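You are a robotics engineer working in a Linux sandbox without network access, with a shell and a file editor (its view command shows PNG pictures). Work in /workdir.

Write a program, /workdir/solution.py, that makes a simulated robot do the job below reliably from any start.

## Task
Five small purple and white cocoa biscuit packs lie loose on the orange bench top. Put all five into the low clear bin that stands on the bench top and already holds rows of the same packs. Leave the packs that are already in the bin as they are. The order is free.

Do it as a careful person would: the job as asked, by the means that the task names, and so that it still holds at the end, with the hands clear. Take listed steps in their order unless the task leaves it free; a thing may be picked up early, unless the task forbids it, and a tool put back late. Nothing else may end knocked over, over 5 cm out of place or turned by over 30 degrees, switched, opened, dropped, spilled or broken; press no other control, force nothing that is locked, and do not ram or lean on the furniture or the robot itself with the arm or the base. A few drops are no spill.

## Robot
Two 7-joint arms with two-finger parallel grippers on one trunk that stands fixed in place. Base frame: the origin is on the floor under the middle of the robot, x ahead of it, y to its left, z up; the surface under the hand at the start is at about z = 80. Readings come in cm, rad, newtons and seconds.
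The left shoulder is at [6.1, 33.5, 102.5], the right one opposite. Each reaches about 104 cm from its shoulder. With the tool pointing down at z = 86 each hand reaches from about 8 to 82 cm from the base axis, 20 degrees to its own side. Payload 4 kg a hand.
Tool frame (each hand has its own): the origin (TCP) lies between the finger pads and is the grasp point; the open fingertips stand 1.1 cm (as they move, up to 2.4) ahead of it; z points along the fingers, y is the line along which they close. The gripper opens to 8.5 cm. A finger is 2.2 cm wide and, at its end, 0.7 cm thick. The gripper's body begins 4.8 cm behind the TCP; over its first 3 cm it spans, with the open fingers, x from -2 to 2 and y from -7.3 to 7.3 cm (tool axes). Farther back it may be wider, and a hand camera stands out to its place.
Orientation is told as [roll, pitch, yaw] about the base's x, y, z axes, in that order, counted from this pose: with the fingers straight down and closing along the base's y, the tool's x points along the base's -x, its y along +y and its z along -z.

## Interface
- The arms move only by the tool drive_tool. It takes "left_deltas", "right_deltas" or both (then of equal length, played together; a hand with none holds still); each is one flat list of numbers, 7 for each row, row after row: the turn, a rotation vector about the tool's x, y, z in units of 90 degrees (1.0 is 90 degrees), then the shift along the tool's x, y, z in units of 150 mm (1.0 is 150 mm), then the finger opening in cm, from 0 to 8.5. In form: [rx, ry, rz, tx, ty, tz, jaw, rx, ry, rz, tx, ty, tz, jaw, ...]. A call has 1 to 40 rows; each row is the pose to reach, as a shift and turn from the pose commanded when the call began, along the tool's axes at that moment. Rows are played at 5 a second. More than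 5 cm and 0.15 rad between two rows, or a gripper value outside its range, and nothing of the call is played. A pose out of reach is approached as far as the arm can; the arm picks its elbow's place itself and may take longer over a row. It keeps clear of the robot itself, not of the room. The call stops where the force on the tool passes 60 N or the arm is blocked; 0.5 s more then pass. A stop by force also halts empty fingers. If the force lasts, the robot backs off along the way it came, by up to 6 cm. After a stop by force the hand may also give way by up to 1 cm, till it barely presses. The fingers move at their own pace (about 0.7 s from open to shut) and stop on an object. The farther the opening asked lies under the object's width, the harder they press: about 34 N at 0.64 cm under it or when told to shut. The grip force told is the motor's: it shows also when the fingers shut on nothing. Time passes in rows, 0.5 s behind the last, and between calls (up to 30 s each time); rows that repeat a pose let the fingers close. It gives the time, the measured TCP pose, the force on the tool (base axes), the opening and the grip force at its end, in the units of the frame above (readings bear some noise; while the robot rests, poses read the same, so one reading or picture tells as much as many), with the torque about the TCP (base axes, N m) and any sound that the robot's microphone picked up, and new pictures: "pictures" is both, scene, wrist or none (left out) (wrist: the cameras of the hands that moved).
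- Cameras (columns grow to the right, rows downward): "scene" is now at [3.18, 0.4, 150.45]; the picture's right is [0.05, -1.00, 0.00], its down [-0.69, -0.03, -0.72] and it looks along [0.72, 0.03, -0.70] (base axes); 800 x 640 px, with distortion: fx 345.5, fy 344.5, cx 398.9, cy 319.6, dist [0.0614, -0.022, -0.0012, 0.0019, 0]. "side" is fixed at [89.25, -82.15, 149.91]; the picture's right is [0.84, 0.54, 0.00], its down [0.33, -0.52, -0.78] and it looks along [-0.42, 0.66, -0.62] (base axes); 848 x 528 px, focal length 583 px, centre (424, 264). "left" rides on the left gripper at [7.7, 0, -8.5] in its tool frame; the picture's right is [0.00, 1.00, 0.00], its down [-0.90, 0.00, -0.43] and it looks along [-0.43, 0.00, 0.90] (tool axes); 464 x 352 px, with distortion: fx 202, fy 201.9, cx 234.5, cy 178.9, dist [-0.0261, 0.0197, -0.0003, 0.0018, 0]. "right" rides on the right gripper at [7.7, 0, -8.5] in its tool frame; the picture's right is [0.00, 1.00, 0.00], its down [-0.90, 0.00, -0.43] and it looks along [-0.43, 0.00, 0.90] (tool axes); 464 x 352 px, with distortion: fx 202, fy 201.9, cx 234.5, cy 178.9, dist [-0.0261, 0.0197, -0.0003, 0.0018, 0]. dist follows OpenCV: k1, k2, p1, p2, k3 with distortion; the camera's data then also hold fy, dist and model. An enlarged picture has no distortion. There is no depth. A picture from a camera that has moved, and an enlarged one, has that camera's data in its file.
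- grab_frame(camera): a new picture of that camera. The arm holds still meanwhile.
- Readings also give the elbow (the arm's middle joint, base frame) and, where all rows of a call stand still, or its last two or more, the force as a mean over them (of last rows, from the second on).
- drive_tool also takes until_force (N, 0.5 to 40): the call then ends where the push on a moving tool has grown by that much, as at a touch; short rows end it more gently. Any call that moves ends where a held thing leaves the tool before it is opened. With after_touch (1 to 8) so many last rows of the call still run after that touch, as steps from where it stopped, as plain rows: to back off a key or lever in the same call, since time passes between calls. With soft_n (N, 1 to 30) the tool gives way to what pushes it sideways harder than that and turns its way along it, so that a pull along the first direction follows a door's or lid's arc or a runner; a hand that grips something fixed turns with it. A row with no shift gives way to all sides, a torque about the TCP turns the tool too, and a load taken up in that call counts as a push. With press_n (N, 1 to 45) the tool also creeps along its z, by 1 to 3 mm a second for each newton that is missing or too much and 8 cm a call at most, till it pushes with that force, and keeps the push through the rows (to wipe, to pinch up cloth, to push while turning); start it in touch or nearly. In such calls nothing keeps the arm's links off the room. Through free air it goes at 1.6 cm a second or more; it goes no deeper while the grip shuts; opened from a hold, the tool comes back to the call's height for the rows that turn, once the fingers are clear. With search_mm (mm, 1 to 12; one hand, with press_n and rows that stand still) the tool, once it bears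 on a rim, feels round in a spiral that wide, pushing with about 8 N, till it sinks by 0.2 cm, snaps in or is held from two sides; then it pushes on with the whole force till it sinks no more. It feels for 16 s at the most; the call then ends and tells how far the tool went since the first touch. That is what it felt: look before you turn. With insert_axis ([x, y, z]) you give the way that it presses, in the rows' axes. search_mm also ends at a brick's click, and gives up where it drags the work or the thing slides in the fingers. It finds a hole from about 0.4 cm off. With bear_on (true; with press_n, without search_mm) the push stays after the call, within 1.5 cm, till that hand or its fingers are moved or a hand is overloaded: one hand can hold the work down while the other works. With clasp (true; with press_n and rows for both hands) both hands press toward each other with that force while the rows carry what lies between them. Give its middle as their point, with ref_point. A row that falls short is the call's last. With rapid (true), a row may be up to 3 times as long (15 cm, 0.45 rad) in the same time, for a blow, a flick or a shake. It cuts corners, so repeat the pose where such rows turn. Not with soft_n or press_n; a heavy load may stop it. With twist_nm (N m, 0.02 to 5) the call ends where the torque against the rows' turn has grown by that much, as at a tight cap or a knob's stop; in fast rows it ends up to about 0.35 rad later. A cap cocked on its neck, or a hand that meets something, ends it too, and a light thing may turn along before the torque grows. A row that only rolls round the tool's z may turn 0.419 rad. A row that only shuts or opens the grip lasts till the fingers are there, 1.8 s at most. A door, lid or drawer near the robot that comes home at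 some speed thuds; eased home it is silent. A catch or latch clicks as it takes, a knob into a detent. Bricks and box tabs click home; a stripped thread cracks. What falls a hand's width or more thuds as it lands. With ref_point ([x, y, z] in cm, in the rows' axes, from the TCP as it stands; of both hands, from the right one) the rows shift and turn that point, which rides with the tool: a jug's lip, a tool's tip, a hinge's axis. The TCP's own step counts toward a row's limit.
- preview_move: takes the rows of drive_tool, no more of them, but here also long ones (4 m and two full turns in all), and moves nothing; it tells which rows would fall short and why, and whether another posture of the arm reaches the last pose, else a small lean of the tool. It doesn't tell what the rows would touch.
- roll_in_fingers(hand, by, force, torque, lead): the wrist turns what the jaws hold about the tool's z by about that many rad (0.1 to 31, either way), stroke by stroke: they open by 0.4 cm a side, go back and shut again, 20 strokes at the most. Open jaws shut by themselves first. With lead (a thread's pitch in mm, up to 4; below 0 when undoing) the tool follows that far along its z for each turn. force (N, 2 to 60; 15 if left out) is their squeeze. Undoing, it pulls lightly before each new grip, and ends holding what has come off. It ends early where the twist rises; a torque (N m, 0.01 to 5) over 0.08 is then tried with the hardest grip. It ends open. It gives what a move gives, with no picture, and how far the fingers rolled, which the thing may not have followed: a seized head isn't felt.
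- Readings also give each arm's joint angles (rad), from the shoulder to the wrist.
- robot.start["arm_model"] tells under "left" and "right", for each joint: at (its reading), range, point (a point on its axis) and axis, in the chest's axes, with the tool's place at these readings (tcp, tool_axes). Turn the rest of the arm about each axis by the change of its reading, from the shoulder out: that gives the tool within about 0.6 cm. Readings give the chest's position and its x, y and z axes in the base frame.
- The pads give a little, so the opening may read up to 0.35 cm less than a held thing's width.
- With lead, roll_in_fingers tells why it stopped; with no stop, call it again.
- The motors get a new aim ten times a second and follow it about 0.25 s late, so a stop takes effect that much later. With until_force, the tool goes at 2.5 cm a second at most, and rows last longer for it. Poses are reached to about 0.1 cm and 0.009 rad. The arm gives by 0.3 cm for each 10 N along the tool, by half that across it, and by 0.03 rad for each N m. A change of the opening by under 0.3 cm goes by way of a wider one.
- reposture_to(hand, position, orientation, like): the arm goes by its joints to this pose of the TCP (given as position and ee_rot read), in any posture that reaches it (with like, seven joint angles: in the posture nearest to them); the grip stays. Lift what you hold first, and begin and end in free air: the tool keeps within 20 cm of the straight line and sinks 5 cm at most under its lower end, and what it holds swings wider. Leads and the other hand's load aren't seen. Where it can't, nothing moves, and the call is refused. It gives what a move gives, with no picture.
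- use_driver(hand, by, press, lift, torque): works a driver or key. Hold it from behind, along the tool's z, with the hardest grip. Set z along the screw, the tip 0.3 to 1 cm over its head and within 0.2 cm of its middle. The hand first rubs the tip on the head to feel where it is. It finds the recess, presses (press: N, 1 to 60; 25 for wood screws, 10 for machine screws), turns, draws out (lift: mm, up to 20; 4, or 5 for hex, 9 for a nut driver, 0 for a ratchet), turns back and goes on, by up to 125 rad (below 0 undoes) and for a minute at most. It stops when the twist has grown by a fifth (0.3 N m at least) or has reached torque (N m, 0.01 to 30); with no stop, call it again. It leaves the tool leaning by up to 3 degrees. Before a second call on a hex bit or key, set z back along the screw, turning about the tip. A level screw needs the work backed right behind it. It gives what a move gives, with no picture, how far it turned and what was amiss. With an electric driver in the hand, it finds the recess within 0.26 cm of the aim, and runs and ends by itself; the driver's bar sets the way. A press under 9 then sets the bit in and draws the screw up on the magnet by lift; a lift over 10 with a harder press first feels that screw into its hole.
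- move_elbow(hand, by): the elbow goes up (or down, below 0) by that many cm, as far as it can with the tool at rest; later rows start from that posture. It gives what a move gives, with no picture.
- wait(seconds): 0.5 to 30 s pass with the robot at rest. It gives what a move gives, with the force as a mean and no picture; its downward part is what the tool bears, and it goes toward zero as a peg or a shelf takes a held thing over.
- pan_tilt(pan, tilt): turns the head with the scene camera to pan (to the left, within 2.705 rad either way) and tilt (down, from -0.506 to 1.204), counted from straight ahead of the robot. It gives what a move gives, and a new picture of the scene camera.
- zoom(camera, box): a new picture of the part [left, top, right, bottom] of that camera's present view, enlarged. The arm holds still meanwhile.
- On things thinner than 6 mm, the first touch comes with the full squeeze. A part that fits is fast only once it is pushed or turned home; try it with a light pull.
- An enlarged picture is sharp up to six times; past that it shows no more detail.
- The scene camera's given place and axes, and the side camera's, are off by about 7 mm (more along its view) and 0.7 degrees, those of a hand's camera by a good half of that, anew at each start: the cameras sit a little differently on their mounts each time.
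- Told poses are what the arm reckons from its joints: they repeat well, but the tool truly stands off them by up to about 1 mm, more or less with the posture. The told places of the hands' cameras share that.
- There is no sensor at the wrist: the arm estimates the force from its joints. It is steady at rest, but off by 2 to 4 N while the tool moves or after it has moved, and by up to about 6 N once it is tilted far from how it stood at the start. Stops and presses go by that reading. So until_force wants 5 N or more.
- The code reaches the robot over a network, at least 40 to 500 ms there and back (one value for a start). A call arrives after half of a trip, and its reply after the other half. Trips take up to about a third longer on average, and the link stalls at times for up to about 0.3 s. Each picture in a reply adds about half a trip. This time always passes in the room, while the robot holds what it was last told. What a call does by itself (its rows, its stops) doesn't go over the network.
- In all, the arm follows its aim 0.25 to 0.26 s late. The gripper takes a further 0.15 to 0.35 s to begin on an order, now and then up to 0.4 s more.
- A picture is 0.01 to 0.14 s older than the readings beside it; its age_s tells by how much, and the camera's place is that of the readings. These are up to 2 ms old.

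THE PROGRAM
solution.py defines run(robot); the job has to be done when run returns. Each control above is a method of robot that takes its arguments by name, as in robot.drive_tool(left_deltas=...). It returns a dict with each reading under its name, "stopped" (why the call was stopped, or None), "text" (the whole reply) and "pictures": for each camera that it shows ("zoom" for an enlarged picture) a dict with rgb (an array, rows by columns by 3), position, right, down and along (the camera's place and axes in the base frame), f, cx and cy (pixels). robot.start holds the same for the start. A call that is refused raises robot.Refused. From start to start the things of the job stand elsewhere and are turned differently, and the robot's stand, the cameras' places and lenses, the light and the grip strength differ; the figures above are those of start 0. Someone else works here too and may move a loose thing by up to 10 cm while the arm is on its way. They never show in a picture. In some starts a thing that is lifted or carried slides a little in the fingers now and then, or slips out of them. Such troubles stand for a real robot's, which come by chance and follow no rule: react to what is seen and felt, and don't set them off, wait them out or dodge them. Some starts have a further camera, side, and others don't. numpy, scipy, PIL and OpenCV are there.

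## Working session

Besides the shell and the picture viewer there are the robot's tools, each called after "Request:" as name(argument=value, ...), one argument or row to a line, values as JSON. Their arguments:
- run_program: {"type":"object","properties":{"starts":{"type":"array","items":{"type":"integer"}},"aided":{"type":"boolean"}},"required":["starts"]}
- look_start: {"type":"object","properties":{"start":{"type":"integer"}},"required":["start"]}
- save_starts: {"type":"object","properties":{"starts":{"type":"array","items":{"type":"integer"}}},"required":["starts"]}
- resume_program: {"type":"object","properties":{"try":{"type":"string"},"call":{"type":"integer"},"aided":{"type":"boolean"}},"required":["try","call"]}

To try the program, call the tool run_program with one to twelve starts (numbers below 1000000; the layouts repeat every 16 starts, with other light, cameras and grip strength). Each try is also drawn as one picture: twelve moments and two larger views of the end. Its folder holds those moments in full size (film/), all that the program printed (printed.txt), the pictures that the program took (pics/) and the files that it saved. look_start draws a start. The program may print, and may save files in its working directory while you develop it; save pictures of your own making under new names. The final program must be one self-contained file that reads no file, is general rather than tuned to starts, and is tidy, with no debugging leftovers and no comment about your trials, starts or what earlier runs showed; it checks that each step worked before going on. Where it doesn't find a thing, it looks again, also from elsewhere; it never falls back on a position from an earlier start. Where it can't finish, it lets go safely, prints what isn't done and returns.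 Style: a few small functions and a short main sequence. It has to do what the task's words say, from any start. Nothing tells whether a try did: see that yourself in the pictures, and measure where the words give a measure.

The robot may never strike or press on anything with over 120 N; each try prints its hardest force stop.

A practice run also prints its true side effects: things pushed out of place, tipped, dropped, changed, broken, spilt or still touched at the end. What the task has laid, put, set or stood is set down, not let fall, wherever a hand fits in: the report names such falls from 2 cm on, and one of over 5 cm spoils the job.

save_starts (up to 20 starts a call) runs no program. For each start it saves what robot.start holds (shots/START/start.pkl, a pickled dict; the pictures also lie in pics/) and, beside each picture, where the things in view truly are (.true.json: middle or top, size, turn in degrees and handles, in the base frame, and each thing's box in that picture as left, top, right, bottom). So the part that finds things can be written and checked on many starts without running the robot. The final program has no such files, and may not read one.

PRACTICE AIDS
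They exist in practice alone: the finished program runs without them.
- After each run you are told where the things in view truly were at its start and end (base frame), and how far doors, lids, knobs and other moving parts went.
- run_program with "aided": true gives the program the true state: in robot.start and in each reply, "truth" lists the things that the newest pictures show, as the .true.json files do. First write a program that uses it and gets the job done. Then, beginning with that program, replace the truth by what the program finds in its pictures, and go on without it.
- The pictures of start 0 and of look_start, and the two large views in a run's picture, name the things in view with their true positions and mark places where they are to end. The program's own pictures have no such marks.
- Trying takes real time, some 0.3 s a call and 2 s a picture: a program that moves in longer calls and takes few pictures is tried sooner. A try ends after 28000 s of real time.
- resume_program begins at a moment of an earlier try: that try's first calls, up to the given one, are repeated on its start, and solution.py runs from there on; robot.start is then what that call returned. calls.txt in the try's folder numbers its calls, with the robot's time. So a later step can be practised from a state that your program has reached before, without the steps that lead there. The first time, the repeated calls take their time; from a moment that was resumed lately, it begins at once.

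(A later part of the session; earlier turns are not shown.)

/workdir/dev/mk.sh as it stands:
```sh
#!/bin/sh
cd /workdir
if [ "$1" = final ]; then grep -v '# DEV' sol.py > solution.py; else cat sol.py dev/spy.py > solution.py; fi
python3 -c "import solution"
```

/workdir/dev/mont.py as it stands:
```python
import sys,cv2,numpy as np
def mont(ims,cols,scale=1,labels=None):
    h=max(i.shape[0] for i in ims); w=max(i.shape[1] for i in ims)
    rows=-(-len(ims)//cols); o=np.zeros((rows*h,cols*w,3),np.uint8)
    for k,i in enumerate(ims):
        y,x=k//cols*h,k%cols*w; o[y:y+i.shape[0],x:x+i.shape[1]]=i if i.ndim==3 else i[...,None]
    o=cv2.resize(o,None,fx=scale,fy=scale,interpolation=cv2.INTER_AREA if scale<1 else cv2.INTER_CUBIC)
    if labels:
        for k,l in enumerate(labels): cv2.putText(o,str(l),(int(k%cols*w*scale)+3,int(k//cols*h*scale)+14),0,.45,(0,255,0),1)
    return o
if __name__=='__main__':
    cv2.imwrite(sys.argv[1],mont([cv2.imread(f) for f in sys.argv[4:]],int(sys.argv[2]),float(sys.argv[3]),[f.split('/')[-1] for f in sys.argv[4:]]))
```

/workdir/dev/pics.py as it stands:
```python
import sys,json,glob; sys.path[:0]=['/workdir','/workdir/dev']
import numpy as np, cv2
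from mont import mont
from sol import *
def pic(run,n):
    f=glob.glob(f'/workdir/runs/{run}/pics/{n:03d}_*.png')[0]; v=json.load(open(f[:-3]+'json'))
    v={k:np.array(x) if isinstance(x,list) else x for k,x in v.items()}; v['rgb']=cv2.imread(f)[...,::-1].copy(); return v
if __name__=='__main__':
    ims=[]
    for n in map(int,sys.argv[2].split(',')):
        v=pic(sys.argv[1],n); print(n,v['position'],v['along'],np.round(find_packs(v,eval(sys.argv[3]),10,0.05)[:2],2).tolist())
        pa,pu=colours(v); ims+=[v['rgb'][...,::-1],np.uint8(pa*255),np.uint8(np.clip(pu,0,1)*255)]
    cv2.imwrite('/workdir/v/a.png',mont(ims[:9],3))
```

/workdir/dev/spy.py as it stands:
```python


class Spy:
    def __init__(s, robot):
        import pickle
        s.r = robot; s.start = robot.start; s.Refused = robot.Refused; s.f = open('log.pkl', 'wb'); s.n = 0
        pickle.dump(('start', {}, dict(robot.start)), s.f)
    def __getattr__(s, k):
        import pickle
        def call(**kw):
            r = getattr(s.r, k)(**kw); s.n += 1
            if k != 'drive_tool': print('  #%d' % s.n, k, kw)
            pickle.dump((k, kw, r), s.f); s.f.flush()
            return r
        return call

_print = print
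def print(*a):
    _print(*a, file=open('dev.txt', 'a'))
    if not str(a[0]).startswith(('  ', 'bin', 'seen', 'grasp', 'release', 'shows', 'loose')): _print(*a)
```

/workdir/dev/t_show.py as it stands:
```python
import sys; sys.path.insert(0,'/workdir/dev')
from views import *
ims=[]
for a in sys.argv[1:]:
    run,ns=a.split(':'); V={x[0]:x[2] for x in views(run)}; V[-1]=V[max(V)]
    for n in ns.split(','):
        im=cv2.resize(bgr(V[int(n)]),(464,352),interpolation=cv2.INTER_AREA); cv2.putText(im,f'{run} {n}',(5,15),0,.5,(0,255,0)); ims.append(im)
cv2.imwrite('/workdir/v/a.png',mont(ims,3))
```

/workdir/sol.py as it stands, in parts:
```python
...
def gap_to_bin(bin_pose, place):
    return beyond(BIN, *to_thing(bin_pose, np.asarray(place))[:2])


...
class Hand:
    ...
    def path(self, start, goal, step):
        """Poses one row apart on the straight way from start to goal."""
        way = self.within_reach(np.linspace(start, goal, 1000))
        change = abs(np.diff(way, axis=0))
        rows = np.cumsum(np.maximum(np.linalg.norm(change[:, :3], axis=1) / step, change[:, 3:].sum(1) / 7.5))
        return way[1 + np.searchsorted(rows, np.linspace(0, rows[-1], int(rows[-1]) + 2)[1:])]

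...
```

Request:
run_program(
  starts=[18,19,20,2],
  aided=true,
)

```text
start 18: the program ran to its end; ended at 218 s after 122 calls; force stops 0; side effects: none; picture: runs/019_start18/film.png
truly, at the start (base frame, cm): cocoa biscuit pack middle [77.7, -24.0, 81.0], turned -18.0 degrees; biscuit bin middle [56.4, 3.7, 85.7], turned 176.0 degrees; cocoa biscuit pack middle [75.0, 20.0, 81.0], turned -90.0 degrees; cocoa biscuit pack middle [66.0, 30.0, 81.0], turned -90.0 degrees; cocoa biscuit pack middle [69.5, 40.6, 81.0], turned 97.0 degrees; cocoa biscuit pack middle [77.2, -41.4, 81.0], turned -89.0 degrees; cocoa biscuit pack middle [48.6, 3.6, 81.4], turned 85.0 degrees; cocoa biscuit pack middle [48.9, 7.3, 82.3], turned 86.0 degrees; cocoa biscuit pack middle [56.4, 3.1, 81.4], turned 86.0 degrees; cocoa biscuit pack middle [56.6, 6.7, 82.3], turned 86.0 degrees; cocoa biscuit pack middle [49.0, 10.2, 82.6], turned 86.0 degrees; cocoa biscuit pack middle [56.8, 9.6, 82.6], turned 86.0 degrees; cocoa biscuit pack middle [49.3, 12.9, 82.7], turned 86.0 degrees; cocoa biscuit pack middle [64.1, 2.5, 81.4], turned 86.0 degrees; cocoa biscuit pack middle [64.3, 6.1, 82.3], turned 86.0 degrees; cocoa biscuit pack middle [57.1, 12.4, 82.7], turned 86.0 degrees
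truly, at the end (base frame, cm): cocoa biscuit pack middle [58.3, -11.2, 81.7]; biscuit bin middle [56.4, 3.7, 85.7], turned 176.0 degrees; cocoa biscuit pack middle [52.3, -11.2, 81.4]; cocoa biscuit pack middle [62.5, -5.3, 81.5]; cocoa biscuit pack middle [56.0, -3.8, 81.6]; cocoa biscuit pack middle [48.4, -4.3, 81.6]
truly, parts that move: left bench drawer slides from 0 (shut) to 380 (open) mm: 0 at the start, 0 to 0 on the way, 0 at the end; scan key slides from 0 (shut) to 2 (open) mm: -0 at the start, -0 to -0 on the way, -0 at the end; right bench drawer slides from 0 (shut) to 380 (open) mm: 0 at the start, 0 to 0 on the way, 0 at the end
offset left [-0.107, 0.48, 0.016]
offset right [-0.033, 0.33, -0.281]
All packs lie in the bin.

start 19: the program ran to its end; ended at 222 s after 122 calls; force stops 0; side effects: none; picture: runs/019_start19/film.png
truly, at the start (base frame, cm): cocoa biscuit pack middle [73.8, -48.0, 81.0], turned -179.0 degrees; biscuit bin middle [57.0, 1.4, 85.7], turned -87.0 degrees; cocoa biscuit pack middle [75.0, 20.0, 81.0], turned -90.0 degrees; cocoa biscuit pack middle [66.0, 30.0, 81.0], turned -90.0 degrees; cocoa biscuit pack middle [52.1, 21.2, 81.0], turned -53.0 degrees; cocoa biscuit pack middle [67.2, -29.6, 81.0], turned -46.0 degrees; cocoa biscuit pack middle [42.5, 8.3, 82.7], turned -176.0 degrees; cocoa biscuit pack middle [39.9, 8.1, 82.7], turned -176.0 degrees; cocoa biscuit pack middle [45.2, 8.4, 82.7], turned -176.0 degrees; cocoa biscuit pack middle [47.8, 8.7, 82.7], turned -176.0 degrees; cocoa biscuit pack middle [50.6, 8.8, 82.6], turned -176.0 degrees; cocoa biscuit pack middle [53.5, 8.9, 82.3], turned -176.0 degrees; cocoa biscuit pack middle [43.0, 0.5, 82.7], turned -176.0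 degrees; cocoa biscuit pack middle [40.3, 0.4, 82.7], turned -176.0 degrees; cocoa biscuit pack middle [45.6, 0.7, 82.7], turned -176.0 degrees; cocoa biscuit pack middle [48.3, 0.9, 82.7], turned -176.0 degrees
truly, at the end (base frame, cm): cocoa biscuit pack middle [71.3, 5.8, 81.5]; biscuit bin middle [57.0, 1.4, 85.7], turned -87.0 degrees; cocoa biscuit pack middle [64.7, 9.2, 81.4]; cocoa biscuit pack middle [64.4, 1.7, 81.6]; cocoa biscuit pack middle [66.1, -5.5, 81.6]; cocoa biscuit pack middle [72.2, -0.8, 81.4]
truly, parts that move: right bench drawer slides from 0 (shut) to 380 (open) mm: 0 at the start, 0 to 0 on the way, 0 at the end; scan key slides from 0 (shut) to 2 (open) mm: -0 at the start, -0 to -0 on the way, -0 at the end; left bench drawer slides from 0 (shut) to 380 (open) mm: 0 at the start, 0 to 0 on the way, 0 at the end
offset left [0.293, -0.27, -0.126]
offset right [-0.439, -0.18, 0.921]
All packs lie in the bin.

start 20: the program ran to its end; ended at 234 s after 121 calls; force stops 0; side effects: none; picture: runs/019_start20/film.png
truly, at the start (base frame, cm): cocoa biscuit pack middle [45.7, -55.3, 81.0], turned 165.0 degrees; biscuit bin middle [71.6, -11.3, 85.7], turned -114.0 degrees; cocoa biscuit pack middle [75.0, 15.0, 81.0], turned -90.0 degrees; cocoa biscuit pack middle [66.0, 25.0, 81.0], turned -90.0 degrees; cocoa biscuit pack middle [52.6, 30.8, 81.0], turned -63.0 degrees; cocoa biscuit pack middle [75.5, -43.1, 81.0], turned 82.0 degrees; cocoa biscuit pack middle [59.5, 2.6, 82.7], turned 156.0 degrees; cocoa biscuit pack middle [61.9, 1.5, 82.7], turned 156.0 degrees; cocoa biscuit pack middle [56.4, -4.5, 82.7], turned 156.0 degrees; cocoa biscuit pack middle [64.4, 0.4, 82.7], turned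 156.0 degrees; cocoa biscuit pack middle [58.8, -5.6, 82.7], turned 156.0 degrees; cocoa biscuit pack middle [61.2, -6.7, 82.7], turned 156.0 degrees; cocoa biscuit pack middle [53.1, -11.6, 82.7], turned 156.0 degrees; cocoa biscuit pack middle [66.8, -0.6, 82.7], turned 156.0 degrees; cocoa biscuit pack middle [55.6, -12.7, 82.7], turned 156.0 degrees; cocoa biscuit pack middle [63.7, -7.7, 82.7], turned 156.0 degrees
truly, at the end (base frame, cm): cocoa biscuit pack middle [76.4, -21.6, 81.5]; biscuit bin middle [71.6, -11.3, 85.7], turned -114.0 degrees; cocoa biscuit pack middle [78.7, -14.7, 81.5]; cocoa biscuit pack middle [86.8, -14.7, 81.5]; cocoa biscuit pack middle [83.8, -20.9, 81.5]; cocoa biscuit pack middle [82.8, -8.0, 81.5]
truly, parts that move: left bench drawer slides from 0 (shut) to 380 (open) mm: 0 at the start, 0 to 0 on the way, 0 at the end; scan key slides from 0 (shut) to 2 (open) mm: -0 at the start, -0 to -0 on the way, -0 at the end; right bench drawer slides from 0 (shut) to 380 (open) mm: 0 at the start, 0 to 0 on the way, 0 at the end
offset left [0.399, 0.06, -0.209]
offset right [-0.448, 0.12, 0.451]
All packs lie in the bin.

start 2: the program ran to its end; ended at 213 s after 121 calls; force stops 0; side effects: none; picture: runs/019_start2/film.png
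truly, at the start (base frame, cm): cocoa biscuit pack middle [77.7, -24.0, 81.0], turned -18.0 degrees; biscuit bin middle [56.4, 3.7, 85.7], turned 176.0 degrees; cocoa biscuit pack middle [75.0, 20.0, 81.0], turned -90.0 degrees; cocoa biscuit pack middle [66.0, 30.0, 81.0], turned -90.0 degrees; cocoa biscuit pack middle [69.5, 40.6, 81.0], turned 97.0 degrees; cocoa biscuit pack middle [77.2, -41.4, 81.0], turned -89.0 degrees; cocoa biscuit pack middle [49.9, 20.9, 82.7], turned 86.0 degrees; cocoa biscuit pack middle [49.6, 18.3, 82.7], turned 86.0 degrees; cocoa biscuit pack middle [49.5, 15.6, 82.7], turned 86.0 degrees; cocoa biscuit pack middle [49.3, 12.9, 82.7], turned 86.0 degrees; cocoa biscuit pack middle [49.0, 10.2, 82.6], turned 86.0 degrees; cocoa biscuit pack middle [48.9, 7.3, 82.3], turned 86.0 degrees; cocoa biscuit pack middle [57.4, 17.7, 82.7], turned 86.0 degrees; cocoa biscuit pack middle [57.7, 20.3, 82.7], turned 86.0 degrees; cocoa biscuit pack middle [57.2, 15.0, 82.7], turned 86.0 degrees; cocoa biscuit pack middle [57.1, 12.4, 82.7], turned 86.0 degrees
truly, at the end (base frame, cm): cocoa biscuit pack middle [63.0, -5.5, 81.5]; biscuit bin middle [56.4, 3.7, 85.7], turned 176.0 degrees; cocoa biscuit pack middle [52.1, -11.2, 81.4]; cocoa biscuit pack middle [48.6, -4.3, 81.5]; cocoa biscuit pack middle [56.2, -4.1, 81.6]; cocoa biscuit pack middle [58.2, -11.3, 81.5]
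truly, parts that move: left bench drawer slides from 0 (shut) to 380 (open) mm: 0 at the start, 0 to 0 on the way, 0 at the end; scan key slides from 0 (shut) to 2 (open) mm: -0 at the start, -0 to -0 on the way, -0 at the end; right bench drawer slides from 0 (shut) to 380 (open) mm: 0 at the start, 0 to 0 on the way, 0 at the end
offset left [0.038, -0.089, -0.712]
offset right [0.376, 0.15, -1.283]
All packs lie in the bin.
```

```bash
cd /workdir && cat > dev/forces.py <<'E'
import glob,re,collections,numpy as np,sys
for f in sorted(glob.glob(f'runs/{sys.argv[1]}*/dev.txt')):
    d=collections.defaultdict(list)
    for l in open(f):
        m=re.match(r'\s+[\d.]+ (left|right) \[.*?\] ([\d.]+) ([\d.]+) ',l)
        if m:
            w,F=float(m[2]),float(m[3])
            if w<5.5: d[round(w)].append(F)
    for w in sorted(d):
        a=np.array(d[w]); print(f,w,len(a),np.percentile(a,[0,5,25,50,75,95,100]).round(1))
E
python3 dev/forces.py 019; grep -A22 -E "^grasp .* 8\.2$" runs/019_start18/dev.txt | cut -c1-110 | head -60
```

```text
runs/019_start18/dev.txt 2 31 [0.3 0.8 1.2 1.4 1.6 2.3 3. ]
runs/019_start19/dev.txt 2 24 [0.7 1.  1.2 1.6 1.8 2.3 2.9]
runs/019_start19/dev.txt 3 6 [0.7 0.8 1.2 1.5 1.7 2.5 2.8]
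runs/019_start2/dev.txt 2 30 [0.3 0.8 1.1 1.5 1.8 2.4 2.9]
runs/019_start20/dev.txt 2 24 [0.5 0.8 1.1 1.2 1.7 2.  2.3]
runs/019_start20/dev.txt 3 6 [1.  1.  1.2 1.4 1.5 2.2 2.4]
```

```bash
cd /workdir && grep -B6 -A4 -E "\] 3\.[0-9]+ " runs/019_start19/dev.txt | cut -c1-100; grep -A3 -E "\] 3\.[0-9]+ " runs/019_start20/dev.txt | grep "#" | cut -c1-60
```

```text
grasp 7.0 [75.0, 20.3, 82.7, -90.0, 15.0, 0.0] 8.2
  175.8 left [75.0, 20.3, 97.0, -89.7, 15.1, 2.1] 8.28 0.1 [-2.3, -0.4, 1.2] None
  180.8 left [75.0, 20.4, 86.7, -90.3, 15.1, -0.1] 8.28 0.0 [-1.7, -2.3, -0.6] None
  #99 grab_frame {'camera': 'left'}
  185.2 left [75.0, 20.4, 82.7, -89.8, 15.1, -0.0] 8.28 0.0 [-3.0, 0.8, 0.6] None
  #101 grab_frame {'camera': 'left'}
  189.3 left [75.0, 20.4, 82.7, -89.8, 15.1, -0.0] 3.11 2.8 [-4.2, 1.8, 2.1] None
  191.3 left [75.0, 20.2, 97.0, -90.2, 15.1, 1.6] 3.08 1.6 [-0.7, 0.2, 0.3] None
  #104 grab_frame {'camera': 'left'}
  194.2 left [65.5, 8.3, 97.0, -56.2, -9.4, 3.6] 3.08 1.7 [-2.0, -0.7, -0.3] None
  #106 zoom {'camera': 'scene', 'box': [254, 244, 529, 436]}
bin [57.36  1.62  3.6 ] 0.276
release [65.5, 8.3, 84.1, -56.3, -15.0, 0.0] lying [ 8.9  7.  30.   1.4] [[65.1  8.9 81.4]]
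  #107 grab_frame {'camera': 'left'}
  195.8 left [65.5, 8.4, 97.0, -56.3, -9.0, 3.2] 3.08 1.1 [-1.8, -1.0, -0.2] None
  200.2 left [65.5, 8.4, 88.1, -55.9, -13.7, 0.9] 3.08 0.7 [-0.3, -0.2, 1.0] None
  202.7 left [65.5, 8.3, 84.1, -56.7, -15.0, -0.2] 3.08 1.3 [0.4, -1.4, 2.9] None
  #111 grab_frame {'camera': 'left'}
  204.4 left [65.5, 8.3, 84.1, -56.7, -15.0, -0.2] 7.24 0.1 [0.0, -2.2, 3.0] None
  206.3 left [65.4, 8.3, 97.0, -56.0, -9.3, 3.4] 7.24 0.0 [-1.0, -0.7, 1.4] None
  #114 grab_frame {'camera': 'left'}
  #103 grab_frame {'camera': 'right'}
  #105 zoom {'camera': 'scene', 'box': [327, 203, 590, 380]}
  #110 grab_frame {'camera': 'right'}
```

```bash
cd /workdir && python3 dev/t_show.py 019_start19:104,114,-1 019_start20:103,113,-1
```

```text
(no output)
```

View /workdir/v/a.png

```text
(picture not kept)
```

```bash
cd /workdir && dev/mk.sh final && md5sum solution.py && grep -cE "DEV|Spy|truth|open\(" solution.py; diff solution.py dev/final_v2.py; cp solution.py dev/final_v3.py
```

```text
8b6c66de8847aca3772230f9ba8b027b  solution.py
0
26,27c26,27
< OPEN, TIGHTEST = 8.5, 1.3
< ACROSS, END_TO_END = (7.4, 2.2), (8.2, 3.2)     # opening and grip; the packs are soft bags
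---
> OPEN, TIGHTEST = 8.5, 1.8
> ACROSS, END_TO_END = (7.4, 3.0), (8.2, 4.0)     # opening and grip; the packs are soft bags
```

Request:
run_program(
  starts=[124,125,126,127,128,129,130,131,132,133,134,135],
)

```text
start 124: the program ran to its end; ended at 224 s after 103 calls; force stops 0; side effects: none; picture: runs/020_start124/film.png
truly, at the start (base frame, cm): cocoa biscuit pack middle [42.8, -28.7, 81.0], turned -157.0 degrees; biscuit bin middle [55.7, -1.4, 85.7], turned -86.0 degrees; cocoa biscuit pack middle [70.0, 25.0, 81.0], turned -90.0 degrees; cocoa biscuit pack middle [61.0, 35.0, 81.0], turned -90.0 degrees; cocoa biscuit pack middle [49.1, 27.9, 81.0], turned 65.0 degrees; cocoa biscuit pack middle [84.5, -28.7, 81.0], turned 138.0 degrees; cocoa biscuit pack middle [39.6, -10.4, 82.7], turned -176.0 degrees; cocoa biscuit pack middle [42.3, -10.2, 82.7], turned -176.0 degrees; cocoa biscuit pack middle [44.9, -10.0, 82.7], turned -176.0 degrees; cocoa biscuit pack middle [39.0, -2.6, 82.7], turned -176.0 degrees; cocoa biscuit pack middle [41.7, -2.5, 82.7], turned -176.0 degrees; cocoa biscuit pack middle [47.6, -9.8, 82.7], turned -176.0 degrees; cocoa biscuit pack middle [44.4, -2.3, 82.7], turned -176.0 degrees; cocoa biscuit pack middle [50.4, -9.6, 82.6], turned -176.0 degrees; cocoa biscuit pack middle [41.1, 5.3, 82.7], turned -175.0 degrees; cocoa biscuit pack middle [38.5, 5.1, 82.7], turned -175.0 degrees
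truly, at the end (base frame, cm): cocoa biscuit pack middle [63.0, 6.1, 81.5]; biscuit bin middle [55.7, -1.4, 85.7], turned -86.0 degrees; cocoa biscuit pack middle [70.7, 2.5, 81.4]; cocoa biscuit pack middle [63.2, -0.7, 81.6]; cocoa biscuit pack middle [70.8, -3.5, 81.5]; cocoa biscuit pack middle [64.5, -8.0, 81.5]
truly, parts that move: left bench drawer slides from 0 (shut) to 380 (open) mm: 0 at the start, 0 to 0 on the way, 0 at the end; right bench drawer slides from 0 (shut) to 380 (open) mm: 0 at the start, 0 to 0 on the way, 0 at the end
All packs lie in the bin.

start 125: the program ran to its end; ended at 202 s after 103 calls; force stops 0; side effects: none; picture: runs/020_start125/film.png
truly, at the start (base frame, cm): cocoa biscuit pack middle [47.3, -29.2, 81.0], turned -141.0 degrees; biscuit bin middle [73.4, -6.3, 85.7], turned 103.0 degrees; cocoa biscuit pack middle [75.0, 25.0, 81.0], turned -90.0 degrees; cocoa biscuit pack middle [66.0, 35.0, 81.0], turned -90.0 degrees; cocoa biscuit pack middle [53.8, 38.0, 81.0], turned -9.0 degrees; cocoa biscuit pack middle [74.4, -35.9, 81.0], turned -112.0 degrees; cocoa biscuit pack middle [72.8, -6.5, 81.4], turned 13.0 degrees; cocoa biscuit pack middle [74.5, -14.0, 81.4], turned 13.0 degrees; cocoa biscuit pack middle [71.1, 1.1, 81.4], turned 13.0 degrees; cocoa biscuit pack middle [76.3, -5.6, 82.3], turned 13.0 degrees; cocoa biscuit pack middle [78.1, -13.2, 82.3], turned 13.0 degrees
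truly, at the end (base frame, cm): cocoa biscuit pack middle [63.5, -1.2, 81.6]; biscuit bin middle [73.4, -6.3, 85.7], turned 103.0 degrees; cocoa biscuit pack middle [57.8, -6.6, 81.4]; cocoa biscuit pack middle [65.9, -8.2, 81.5]; cocoa biscuit pack middle [67.0, -15.0, 81.5]; cocoa biscuit pack middle [59.4, -12.0, 81.6]
truly, parts that move: left bench drawer slides from 0 (shut) to 380 (open) mm: 0 at the start, 0 to 0 on the way, 0 at the end; scan key slides from 0 (shut) to 2 (open) mm: -0 at the start, -0 to -0 on the way, -0 at the end; right bench drawer slides from 0 (shut) to 380 (open) mm: 0 at the start, 0 to 0 on the way, 0 at the end
All packs lie in the bin.

start 126: the program ran to its end; ended at 222 s after 114 calls; force stops 0; side effects: none; picture: runs/020_start126/film.png
truly, at the start (base frame, cm): cocoa biscuit pack middle [44.9, -45.9, 81.0], turned 105.0 degrees; biscuit bin middle [53.2, -10.8, 85.7], turned -95.0 degrees; cocoa biscuit pack middle [70.0, 20.0, 81.0], turned -90.0 degrees; cocoa biscuit pack middle [61.0, 30.0, 81.0], turned -90.0 degrees; cocoa biscuit pack middle [47.4, 41.7, 81.0], turned -114.0 degrees; cocoa biscuit pack middle [62.6, -31.4, 81.0], turned 162.0 degrees; cocoa biscuit pack middle [41.1, -17.5, 82.7], turned 174.0 degrees; cocoa biscuit pack middle [38.5, -17.3, 82.7], turned 174.0 degrees; cocoa biscuit pack middle [43.8, -17.7, 82.7], turned 174.0 degrees; cocoa biscuit pack middle [35.8, -17.0, 82.7], turned 174.0 degrees; cocoa biscuit pack middle [46.6, -18.0, 82.6], turned 174.0 degrees; cocoa biscuit pack middle [49.5, -18.2, 82.3], turned 174.0 degrees; cocoa biscuit pack middle [41.9, -9.8, 82.7], turned 175.0 degrees; cocoa biscuit pack middle [39.2, -9.5, 82.7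], turned 175.0 degrees; cocoa biscuit pack middle [44.5, -10.0, 82.7], turned 175.0 degrees; cocoa biscuit pack middle [36.6, -9.2, 82.7], turned 175.0 degrees
truly, at the end (base frame, cm): cocoa biscuit pack middle [61.3, -4.6, 81.6]; biscuit bin middle [53.2, -10.8, 85.7], turned -95.0 degrees; cocoa biscuit pack middle [60.6, -11.8, 81.6]; cocoa biscuit pack middle [68.3, -9.5, 81.4]; cocoa biscuit pack middle [68.0, -15.6, 81.4]; cocoa biscuit pack middle [60.4, -18.9, 81.6]
truly, parts that move: left bench drawer slides from 0 (shut) to 380 (open) mm: 0 at the start, 0 to 0 on the way, 0 at the end; right bench drawer slides from 0 (shut) to 380 (open) mm: 0 at the start, 0 to 0 on the way, 0 at the end; scan key slides from 0 (shut) to 2 (open) mm: -0 at the start, -0 to -0 on the way, -0 at the end
Looking again: the pack has moved
All packs lie in the bin.

start 127: the program ran to its end; ended at 203 s after 103 calls; force stops 0; side effects: none; picture: runs/020_start127/film.png
truly, at the start (base frame, cm): cocoa biscuit pack middle [62.9, -22.1, 81.0], turned -96.0 degrees; biscuit bin middle [71.0, -1.0, 85.7], turned -90.0 degrees; cocoa biscuit pack middle [80.0, 25.0, 81.0], turned -90.0 degrees; cocoa biscuit pack middle [71.0, 35.0, 81.0], turned -90.0 degrees; cocoa biscuit pack middle [57.3, 27.1, 81.0], turned 53.0 degrees; cocoa biscuit pack middle [81.6, -46.2, 81.0], turned -174.0 degrees; cocoa biscuit pack middle [54.3, -8.8, 82.7], turned 180.0 degrees; cocoa biscuit pack middle [54.3, 6.7, 82.7], turned -180.0 degrees; cocoa biscuit pack middle [56.9, -8.8, 82.7], turned 180.0 degrees; cocoa biscuit pack middle [54.3, -1.0, 82.7], turned -180.0 degrees; cocoa biscuit pack middle [57.0, 6.7, 82.7], turned -180.0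 degrees; cocoa biscuit pack middle [57.0, -1.0, 82.7], turned -180.0 degrees; cocoa biscuit pack middle [59.6, -8.8, 82.7], turned 180.0 degrees; cocoa biscuit pack middle [59.6, 6.7, 82.7], turned -180.0 degrees
truly, at the end (base frame, cm): cocoa biscuit pack middle [79.5, 6.7, 81.6]; biscuit bin middle [71.0, -1.0, 85.7], turned -90.0 degrees; cocoa biscuit pack middle [85.6, 2.6, 81.6]; cocoa biscuit pack middle [78.7, -0.8, 81.5]; cocoa biscuit pack middle [85.7, -4.2, 81.5]; cocoa biscuit pack middle [80.2, -7.1, 81.6]
truly, parts that move: left bench drawer slides from 0 (shut) to 380 (open) mm: 0 at the start, 0 to 0 on the way, 0 at the end; scan key slides from 0 (shut) to 2 (open) mm: -0 at the start, -0 to -0 on the way, -0 at the end; right bench drawer slides from 0 (shut) to 380 (open) mm: 0 at the start, 0 to 0 on the way, 0 at the end
All packs lie in the bin.

start 128: the program ran to its end; ended at 235 s after 104 calls; force stops 0; side effects: none; picture: runs/020_start128/film.png
truly, at the start (base frame, cm): cocoa biscuit pack middle [70.1, -37.9, 81.0], turned -66.0 degrees; biscuit bin middle [63.1, -8.8, 85.7], turned -123.0 degrees; cocoa biscuit pack middle [70.0, 20.0, 81.0], turned -90.0 degrees; cocoa biscuit pack middle [61.0, 30.0, 81.0], turned -90.0 degrees; cocoa biscuit pack middle [45.3, 37.5, 81.0], turned -49.0 degrees; cocoa biscuit pack middle [54.3, -44.1, 81.0], turned 43.0 degrees; cocoa biscuit pack middle [47.1, -7.7, 82.7], turned 147.0 degrees; cocoa biscuit pack middle [49.3, -9.1, 82.7], turned 147.0 degrees; cocoa biscuit pack middle [44.8, -6.3, 82.7], turned 147.0 degrees; cocoa biscuit pack middle [51.6, -10.6, 82.7], turned 147.0 degrees; cocoa biscuit pack middle [53.9, -12.2, 82.6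], turned 147.0 degrees; cocoa biscuit pack middle [56.4, -13.7, 82.3], turned 147.0 degrees; cocoa biscuit pack middle [51.3, -1.2, 82.7], turned 147.0 degrees; cocoa biscuit pack middle [53.5, -2.7, 82.7], turned 147.0 degrees; cocoa biscuit pack middle [49.1, 0.3, 82.7], turned 147.0 degrees; cocoa biscuit pack middle [55.8, -4.1, 82.7], turned 147.0 degrees
truly, at the end (base frame, cm): cocoa biscuit pack middle [74.6, -7.4, 81.5]; biscuit bin middle [63.1, -8.8, 85.7], turned -123.0 degrees; cocoa biscuit pack middle [77.5, -14.5, 81.5]; cocoa biscuit pack middle [69.7, -13.0, 81.5]; cocoa biscuit pack middle [74.4, -19.4, 81.5]; cocoa biscuit pack middle [66.2, -19.1, 81.5]
truly, parts that move: left bench drawer slides from 0 (shut) to 380 (open) mm: 0 at the start, 0 to 0 on the way, 0 at the end; scan key slides from 0 (shut) to 2 (open) mm: -0 at the start, -0 to -0 on the way, -0 at the end; right bench drawer slides from 0 (shut) to 380 (open) mm: 0 at the start, 0 to 0 on the way, 0 at the end
All packs lie in the bin.

start 129: the program ran to its end; ended at 205 s after 103 calls; force stops 0; side effects: none; picture: runs/020_start129/film.png
truly, at the start (base frame, cm): cocoa biscuit pack middle [70.1, -42.0, 81.0], turned -94.0 degrees; biscuit bin middle [70.1, -6.5, 85.7], turned 89.0 degrees; cocoa biscuit pack middle [75.0, 15.0, 81.0], turned -90.0 degrees; cocoa biscuit pack middle [66.0, 25.0, 81.0], turned -90.0 degrees; cocoa biscuit pack middle [50.0, 30.0, 81.0], turned 115.0 degrees; cocoa biscuit pack middle [77.6, -54.1, 81.0], turned -99.0 degrees; cocoa biscuit pack middle [69.6, 1.3, 81.4], turned -1.0 degrees
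truly, at the end (base frame, cm): cocoa biscuit pack middle [62.2, -13.7, 81.6]; biscuit bin middle [70.1, -6.5, 85.7], turned 89.0 degrees; cocoa biscuit pack middle [55.1, -9.7, 81.5]; cocoa biscuit pack middle [62.4, -6.0, 81.6]; cocoa biscuit pack middle [54.9, -3.5, 81.5]; cocoa biscuit pack middle [62.5, 0.7, 81.6]
truly, parts that move: left bench drawer slides from 0 (shut) to 380 (open) mm: 0 at the start, 0 to 0 on the way, 0 at the end; scan key slides from 0 (shut) to 2 (open) mm: -0 at the start, -0 to -0 on the way, -0 at the end; right bench drawer slides from 0 (shut) to 380 (open) mm: 0 at the start, 0 to 0 on the way, 0 at the end
All packs lie in the bin.

start 130: the program ran to its end; ended at 210 s after 103 calls; force stops 0; side effects: none; picture: runs/020_start130/film.png
truly, at the start (base frame, cm): cocoa biscuit pack middle [77.7, -24.0, 81.0], turned -18.0 degrees; biscuit bin middle [56.4, 3.7, 85.7], turned 176.0 degrees; cocoa biscuit pack middle [75.0, 20.0, 81.0], turned -90.0 degrees; cocoa biscuit pack middle [66.0, 30.0, 81.0], turned -90.0 degrees; cocoa biscuit pack middle [69.5, 40.6, 81.0], turned 97.0 degrees; cocoa biscuit pack middle [77.2, -41.4, 81.0], turned -89.0 degrees; cocoa biscuit pack middle [49.5, 15.6, 82.7], turned 86.0 degrees; cocoa biscuit pack middle [49.6, 18.3, 82.7], turned 86.0 degrees; cocoa biscuit pack middle [49.3, 12.9, 82.7], turned 86.0 degrees; cocoa biscuit pack middle [49.9, 20.9, 82.7], turned 86.0 degrees; cocoa biscuit pack middle [49.0, 10.2, 82.6], turned 86.0 degrees; cocoa biscuit pack middle [48.9, 7.3, 82.3], turned 86.0 degrees; cocoa biscuit pack middle [57.2, 15.0, 82.7], turned 86.0 degrees; cocoa biscuit pack middle [57.4, 17.7, 82.7], turned 86.0 degrees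; cocoa biscuit pack middle [57.1, 12.4, 82.7], turned 86.0 degrees; cocoa biscuit pack middle [57.7, 20.3, 82.7], turned 86.0 degrees
truly, at the end (base frame, cm): cocoa biscuit pack middle [52.1, -11.1, 81.6]; biscuit bin middle [56.4, 3.7, 85.7], turned 176.0 degrees; cocoa biscuit pack middle [58.5, -11.8, 81.5]; cocoa biscuit pack middle [48.7, -4.3, 81.5]; cocoa biscuit pack middle [56.2, -4.3, 81.6]; cocoa biscuit pack middle [63.1, -5.7, 81.6]
truly, parts that move: left bench drawer slides from 0 (shut) to 380 (open) mm: 0 at the start, 0 to 0 on the way, 0 at the end; scan key slides from 0 (shut) to 2 (open) mm: -0 at the start, -0 to -0 on the way, -0 at the end; right bench drawer slides from 0 (shut) to 380 (open) mm: 0 at the start, 0 to 0 on the way, 0 at the end
All packs lie in the bin.

start 131: the program ran to its end; ended at 238 s after 104 calls; force stops 0; side effects: none; picture: runs/020_start131/film.png
truly, at the start (base frame, cm): cocoa biscuit pack middle [73.8, -48.0, 81.0], turned -179.0 degrees; biscuit bin middle [57.0, 1.4, 85.7], turned -86.0 degrees; cocoa biscuit pack middle [75.0, 20.0, 81.0], turned -90.0 degrees; cocoa biscuit pack middle [66.0, 30.0, 81.0], turned -90.0 degrees; cocoa biscuit pack middle [52.1, 21.2, 81.0], turned -53.0 degrees; cocoa biscuit pack middle [67.2, -29.6, 81.0], turned -46.0 degrees; cocoa biscuit pack middle [45.2, 8.4, 82.7], turned -176.0 degrees; cocoa biscuit pack middle [42.5, 8.3, 82.7], turned -176.0 degrees; cocoa biscuit pack middle [39.9, 8.1, 82.7], turned -176.0 degrees; cocoa biscuit pack middle [47.8, 8.7, 82.7], turned -176.0 degrees; cocoa biscuit pack middle [50.6, 8.8, 82.6], turned -176.0 degrees; cocoa biscuit pack middle [53.5, 8.9, 82.3], turned -176.0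 degrees; cocoa biscuit pack middle [43.0, 0.5, 82.7], turned -176.0 degrees; cocoa biscuit pack middle [45.6, 0.7, 82.7], turned -176.0 degrees; cocoa biscuit pack middle [40.3, 0.4, 82.7], turned -176.0 degrees; cocoa biscuit pack middle [48.3, 0.9, 82.7], turned -176.0 degrees
truly, at the end (base frame, cm): cocoa biscuit pack middle [71.4, 5.3, 81.6]; biscuit bin middle [57.0, 1.4, 85.7], turned -86.0 degrees; cocoa biscuit pack middle [65.0, 10.2, 81.4]; cocoa biscuit pack middle [64.6, 1.9, 81.7]; cocoa biscuit pack middle [65.8, -5.6, 81.6]; cocoa biscuit pack middle [72.4, -1.0, 81.4]
truly, parts that move: right bench drawer slides from 0 (shut) to 380 (open) mm: 0 at the start, 0 to 0 on the way, 0 at the end; scan key slides from 0 (shut) to 2 (open) mm: -0 at the start, -0 to -0 on the way, -0 at the end; left bench drawer slides from 0 (shut) to 380 (open) mm: 0 at the start, 0 to 0 on the way, 0 at the end
All packs lie in the bin.

start 132: the program ran to its end; ended at 290 s after 133 calls; force stops 0; side effects: none; picture: runs/020_start132/film.png
truly, at the start (base frame, cm): cocoa biscuit pack middle [45.7, -55.3, 81.0], turned 165.0 degrees; biscuit bin middle [71.6, -11.3, 85.7], turned -114.0 degrees; cocoa biscuit pack middle [75.0, 15.0, 81.0], turned -90.0 degrees; cocoa biscuit pack middle [66.0, 25.0, 81.0], turned -90.0 degrees; cocoa biscuit pack middle [52.6, 30.8, 81.0], turned -63.0 degrees; cocoa biscuit pack middle [75.5, -43.1, 81.0], turned 82.0 degrees; cocoa biscuit pack middle [53.1, -11.6, 82.7], turned 156.0 degrees; cocoa biscuit pack middle [55.6, -12.7, 82.7], turned 156.0 degrees; cocoa biscuit pack middle [58.0, -13.7, 82.7], turned 156.0 degrees; cocoa biscuit pack middle [56.4, -4.4, 82.7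], turned 156.0 degrees; cocoa biscuit pack middle [58.8, -5.6, 82.7], turned 156.0 degrees; cocoa biscuit pack middle [60.5, -14.8, 82.7], turned 156.0 degrees; cocoa biscuit pack middle [61.2, -6.7, 82.7], turned 156.0 degrees; cocoa biscuit pack middle [59.5, 2.6, 82.7], turned 156.0 degrees; cocoa biscuit pack middle [63.0, -16.0, 82.6], turned 156.0 degrees
truly, at the end (base frame, cm): cocoa biscuit pack middle [88.0, -14.5, 81.5]; biscuit bin middle [71.6, -11.3, 85.7], turned -114.0 degrees; cocoa biscuit pack middle [83.3, -9.3, 81.6]; cocoa biscuit pack middle [77.7, -20.8, 81.8]; cocoa biscuit pack middle [78.9, -14.3, 81.4]; cocoa biscuit pack middle [84.3, -20.1, 81.5]
truly, parts that move: left bench drawer slides from 0 (shut) to 380 (open) mm: 0 at the start, 0 to 0 on the way, 0 at the end; scan key slides from 0 (shut) to 2 (open) mm: -0 at the start, -0 to -0 on the way, -0 at the end; right bench drawer slides from 0 (shut) to 380 (open) mm: 0 at the start, 0 to 0 on the way, 0 at the end
Looking again: the pack has moved
Looking again: the left hand did not arrive (stopped in row 4 (left hand): the held thing left the tool; the commanded pose is now the measured one)
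All packs lie in the bin.

start 133: the program ran to its end; ended at 222 s after 114 calls; force stops 0; side effects: none; picture: runs/020_start133/film.png
truly, at the start (base frame, cm): cocoa biscuit pack middle [46.7, -26.3, 81.0], turned 43.0 degrees; biscuit bin middle [59.3, -1.0, 85.7], turned -85.0 degrees; cocoa biscuit pack middle [70.0, 20.0, 81.0], turned -90.0 degrees; cocoa biscuit pack middle [61.0, 30.0, 81.0], turned -90.0 degrees; cocoa biscuit pack middle [54.8, 41.6, 81.0], turned -92.0 degrees; cocoa biscuit pack middle [63.0, -49.1, 81.0], turned -176.0 degrees; cocoa biscuit pack middle [43.3, -10.2, 82.7], turned -175.0 degrees; cocoa biscuit pack middle [45.9, -10.0, 82.7], turned -175.0 degrees; cocoa biscuit pack middle [42.7, -2.4, 82.7], turned -175.0 degrees; cocoa biscuit pack middle [45.3, -2.2, 82.7], turned -175.0 degrees; cocoa biscuit pack middle [48.6, -9.7, 82.7], turned -175.0 degrees; cocoa biscuit pack middle [48.0, -2.0, 82.7], turned -175.0 degrees; cocoa biscuit pack middle [51.3, -9.4, 82.7], turned -175.0 degrees; cocoa biscuit pack middle [42.0, 5.3, 82.7], turned -175.0 degrees; cocoa biscuit pack middle [50.6, -1.7, 82.7], turned -175.0 degrees; cocoa biscuit pack middle [44.7, 5.5, 82.7], turned -175.0 degrees
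truly, at the end (base frame, cm): cocoa biscuit pack middle [67.7, 7.0, 81.5]; biscuit bin middle [59.3, -1.0, 85.7], turned -85.0 degrees; cocoa biscuit pack middle [74.7, -2.8, 81.5]; cocoa biscuit pack middle [74.1, 3.5, 81.4]; cocoa biscuit pack middle [67.1, -0.2, 81.5]; cocoa biscuit pack middle [68.9, -7.2, 81.5]
truly, parts that move: left bench drawer slides from 0 (shut) to 380 (open) mm: 0 at the start, 0 to 0 on the way, 0 at the end; scan key slides from 0 (shut) to 2 (open) mm: -0 at the start, -0 to -0 on the way, -0 at the end; right bench drawer slides from 0 (shut) to 380 (open) mm: 0 at the start, 0 to 0 on the way, 0 at the end
Looking again: the pack has moved
All packs lie in the bin.

start 134: the program ran to its end; ended at 233 s after 114 calls; force stops 0; side effects: none; picture: runs/020_start134/film.png
truly, at the start (base frame, cm): cocoa biscuit pack middle [70.8, -34.6, 81.0], turned 127.0 degrees; biscuit bin middle [73.4, -13.6, 85.7], turned -87.0 degrees; cocoa biscuit pack middle [75.0, 15.0, 81.0], turned -90.0 degrees; cocoa biscuit pack middle [66.0, 25.0, 81.0], turned -90.0 degrees; cocoa biscuit pack middle [56.3, 36.4, 81.0], turned 81.0 degrees; cocoa biscuit pack middle [75.4, -46.2, 81.0], turned 165.0 degrees; cocoa biscuit pack middle [56.7, -14.4, 82.7], turned -177.0 degrees; cocoa biscuit pack middle [57.1, -22.2, 82.7], turned -177.0 degrees; cocoa biscuit pack middle [59.4, -14.3, 82.7], turned -177.0 degrees; cocoa biscuit pack middle [56.3, -6.7, 82.7], turned -177.0 degrees; cocoa biscuit pack middle [59.7, -22.1, 82.7], turned -177.0 degrees; cocoa biscuit pack middle [59.0, -6.6, 82.7], turned -177.0 degrees; cocoa biscuit pack middle [62.0, -14.2, 82.7], turned -177.0 degrees; cocoa biscuit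 pack middle [62.4, -21.9, 82.7], turned -177.0 degrees; cocoa biscuit pack middle [61.6, -6.4, 82.7], turned -177.0 degrees; cocoa biscuit pack middle [64.7, -14.0, 82.7], turned -177.0 degrees
truly, at the end (base frame, cm): cocoa biscuit pack middle [87.6, -8.5, 81.4]; biscuit bin middle [73.4, -13.6, 85.7], turned -87.0 degrees; cocoa biscuit pack middle [82.3, -13.8, 81.4]; cocoa biscuit pack middle [83.1, -20.6, 81.4]; cocoa biscuit pack middle [88.3, -18.3, 81.6]; cocoa biscuit pack middle [82.0, -6.0, 81.7]
truly, parts that move: left bench drawer slides from 0 (shut) to 380 (open) mm: 0 at the start, 0 to 0 on the way, 0 at the end; scan key slides from 0 (shut) to 2 (open) mm: -0 at the start, -0 to -0 on the way, -0 at the end; right bench drawer slides from 0 (shut) to 380 (open) mm: 0 at the start, 0 to 0 on the way, 0 at the end
Looking again: the pack has moved
All packs lie in the bin.

start 135: the program ran to its end; ended at 199 s after 103 calls; force stops 0; side effects: none; picture: runs/020_start135/film.png
truly, at the start (base frame, cm): cocoa biscuit pack middle [51.2, -42.4, 81.0], turned 85.0 degrees; biscuit bin middle [60.8, -6.2, 85.7], turned -116.0 degrees; cocoa biscuit pack middle [75.0, 20.0, 81.0], turned -90.0 degrees; cocoa biscuit pack middle [66.0, 30.0, 81.0], turned -90.0 degrees; cocoa biscuit pack middle [47.5, 19.9, 81.0], turned -168.0 degrees; cocoa biscuit pack middle [70.8, -40.1, 81.0], turned 164.0 degrees; cocoa biscuit pack middle [47.2, -8.2, 82.7], turned 154.0 degrees; cocoa biscuit pack middle [44.7, -7.1, 82.7], turned 154.0 degrees; cocoa biscuit pack middle [49.6, -9.4, 82.7], turned 154.0 degrees; cocoa biscuit pack middle [42.3, -5.9, 82.7], turned 154.0 degrees; cocoa biscuit pack middle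 [52.1, -10.7, 82.6], turned 154.0 degrees; cocoa biscuit pack middle [54.7, -11.9, 82.3], turned 154.0 degrees; cocoa biscuit pack middle [50.5, -1.3, 82.7], turned 154.0 degrees; cocoa biscuit pack middle [48.2, -0.1, 82.7], turned 154.0 degrees; cocoa biscuit pack middle [53.0, -2.4, 82.7], turned 154.0 degrees; cocoa biscuit pack middle [45.8, 1.1, 82.7], turned 154.0 degrees
truly, at the end (base frame, cm): cocoa biscuit pack middle [71.3, -3.6, 81.5]; biscuit bin middle [60.8, -6.2, 85.7], turned -116.0 degrees; cocoa biscuit pack middle [75.7, -10.5, 81.5]; cocoa biscuit pack middle [67.8, -10.0, 81.5]; cocoa biscuit pack middle [73.1, -15.8, 81.5]; cocoa biscuit pack middle [65.0, -16.7, 81.5]
truly, parts that move: left bench drawer slides from 0 (shut) to 380 (open) mm: 0 at the start, 0 to 0 on the way, 0 at the end; right bench drawer slides from 0 (shut) to 380 (open) mm: 0 at the start, 0 to 0 on the way, 0 at the end; scan key slides from 0 (shut) to 2 (open) mm: -0 at the start, -0 to -0 on the way, -0 at the end
All packs lie in the bin.
```

```bash
cd /workdir && python3 - <<'E'
import sys,glob,json; sys.path[:0]=['/workdir','/workdir/dev']
import numpy as np, cv2
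from mont import mont
from pics import pic
from sol import *
T={124:((55.7,-1.4,-86),[(63,6.1),(70.7,2.5),(63.2,-.7),(70.8,-3.5),(64.5,-8)]),
125:((73.4,-6.3,103),[(63.5,-1.2),(57.8,-6.6),(65.9,-8.2),(67,-15),(59.4,-12)]),
126:((53.2,-10.8,-95),[(61.3,-4.6),(60.6,-11.8),(68.3,-9.5),(68,-15.6),(60.4,-18.9)]),
127:((71,-1,-90),[(79.5,6.7),(85.6,2.6),(78.7,-.8),(85.7,-4.2),(80.2,-7.1)]),
128:((63.1,-8.8,-123),[(74.6,-7.4),(77.5,-14.5),(69.7,-13),(74.4,-19.4),(66.2,-19.1)]),
129:((70.1,-6.5,89),[(62.2,-13.7),(55.1,-9.7),(62.4,-6),(54.9,-3.5),(62.5,.7)]),
130:((56.4,3.7,176),[(52.1,-11.1),(58.5,-11.8),(48.7,-4.3),(56.2,-4.3),(63.1,-5.7)]),
131:((57,1.4,-86),[(71.4,5.3),(65,10.2),(64.6,1.9),(65.8,-5.6),(72.4,-1)]),
132:((71.6,-11.3,-114),[(88,-14.5),(83.3,-9.3),(77.7,-20.8),(78.9,-14.3),(84.3,-20.1)]),
133:((59.3,-1,-85),[(67.7,7),(74.7,-2.8),(74.1,3.5),(67.1,-.2),(68.9,-7.2)]),
134:((73.4,-13.6,-87),[(87.6,-8.5),(82.3,-13.8),(83.1,-20.6),(88.3,-18.3),(82,-6)]),
135:((60.8,-6.2,-116),[(71.3,-3.6),(75.7,-10.5),(67.8,-10),(73.1,-15.8),(65,-16.7)])}
ims=[]
for s,(b,ps) in T.items():
    b=np.array(b)+[0,0,90]
    print(s,'least distance inside the walls',round(-max(gap_to_bin(b,[*p,81]) for p in ps),1))
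    ns=sorted(int(f.split('/')[-1][:3]) for f in glob.glob(f'runs/020_start{s}/pics/*_zoom.png'))
    im=cv2.resize(pic(f'020_start{s}',ns[-1])['rgb'][...,::-1],(360,260),interpolation=cv2.INTER_AREA); cv2.putText(im,str(s),(5,18),0,.6,(0,255,0),2); ims.append(im)
cv2.imwrite('v/ends020.png',mont(ims,4))
E
ls runs/020_start132/pics | grep png | tr '\n' ' '
```

```text
124 least distance inside the walls 4.1
125 least distance inside the walls 4.1
126 least distance inside the walls 4.2
127 least distance inside the walls 4.3
128 least distance inside the walls 4.1
129 least distance inside the walls 4.1
130 least distance inside the walls 4.0
131 least distance inside the walls 3.8
132 least distance inside the walls 3.1
133 least distance inside the walls 4.2
134 least distance inside the walls 4.5
135 least distance inside the walls 4.1
000_left.png 000_right.png 000_scene.png 000_side.png 001_left.png 002_right.png 003_scene.png 008_zoom.png 009_zoom.png 010_zoom.png 011_zoom.png 012_zoom.png 015_left.png 018_left.png 021_left.png 026_zoom.png 027_zoom.png 028_zoom.png 029_zoom.png 032_left.png 036_left.png 038_left.png 049_zoom.png 050_zoom.png 051_zoom.png 052_zoom.png 055_left.png 058_left.png 061_left.png 067_zoom.png 075_left.png 077_left.png 081_left.png 084_left.png 089_zoom.png 096_left.png 100_right.png 103_right.png 106_right.png 110_zoom.png 117_right.png 120_right.png 123_right.png 125_right.png 130_zoom.png 137_right.png 141_left.png 144_left.png 147_left.png 151_zoom.png 158_left.png 160_zoom.png 161_zoom.png 162_zoom.png 164_zoom.png 
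```

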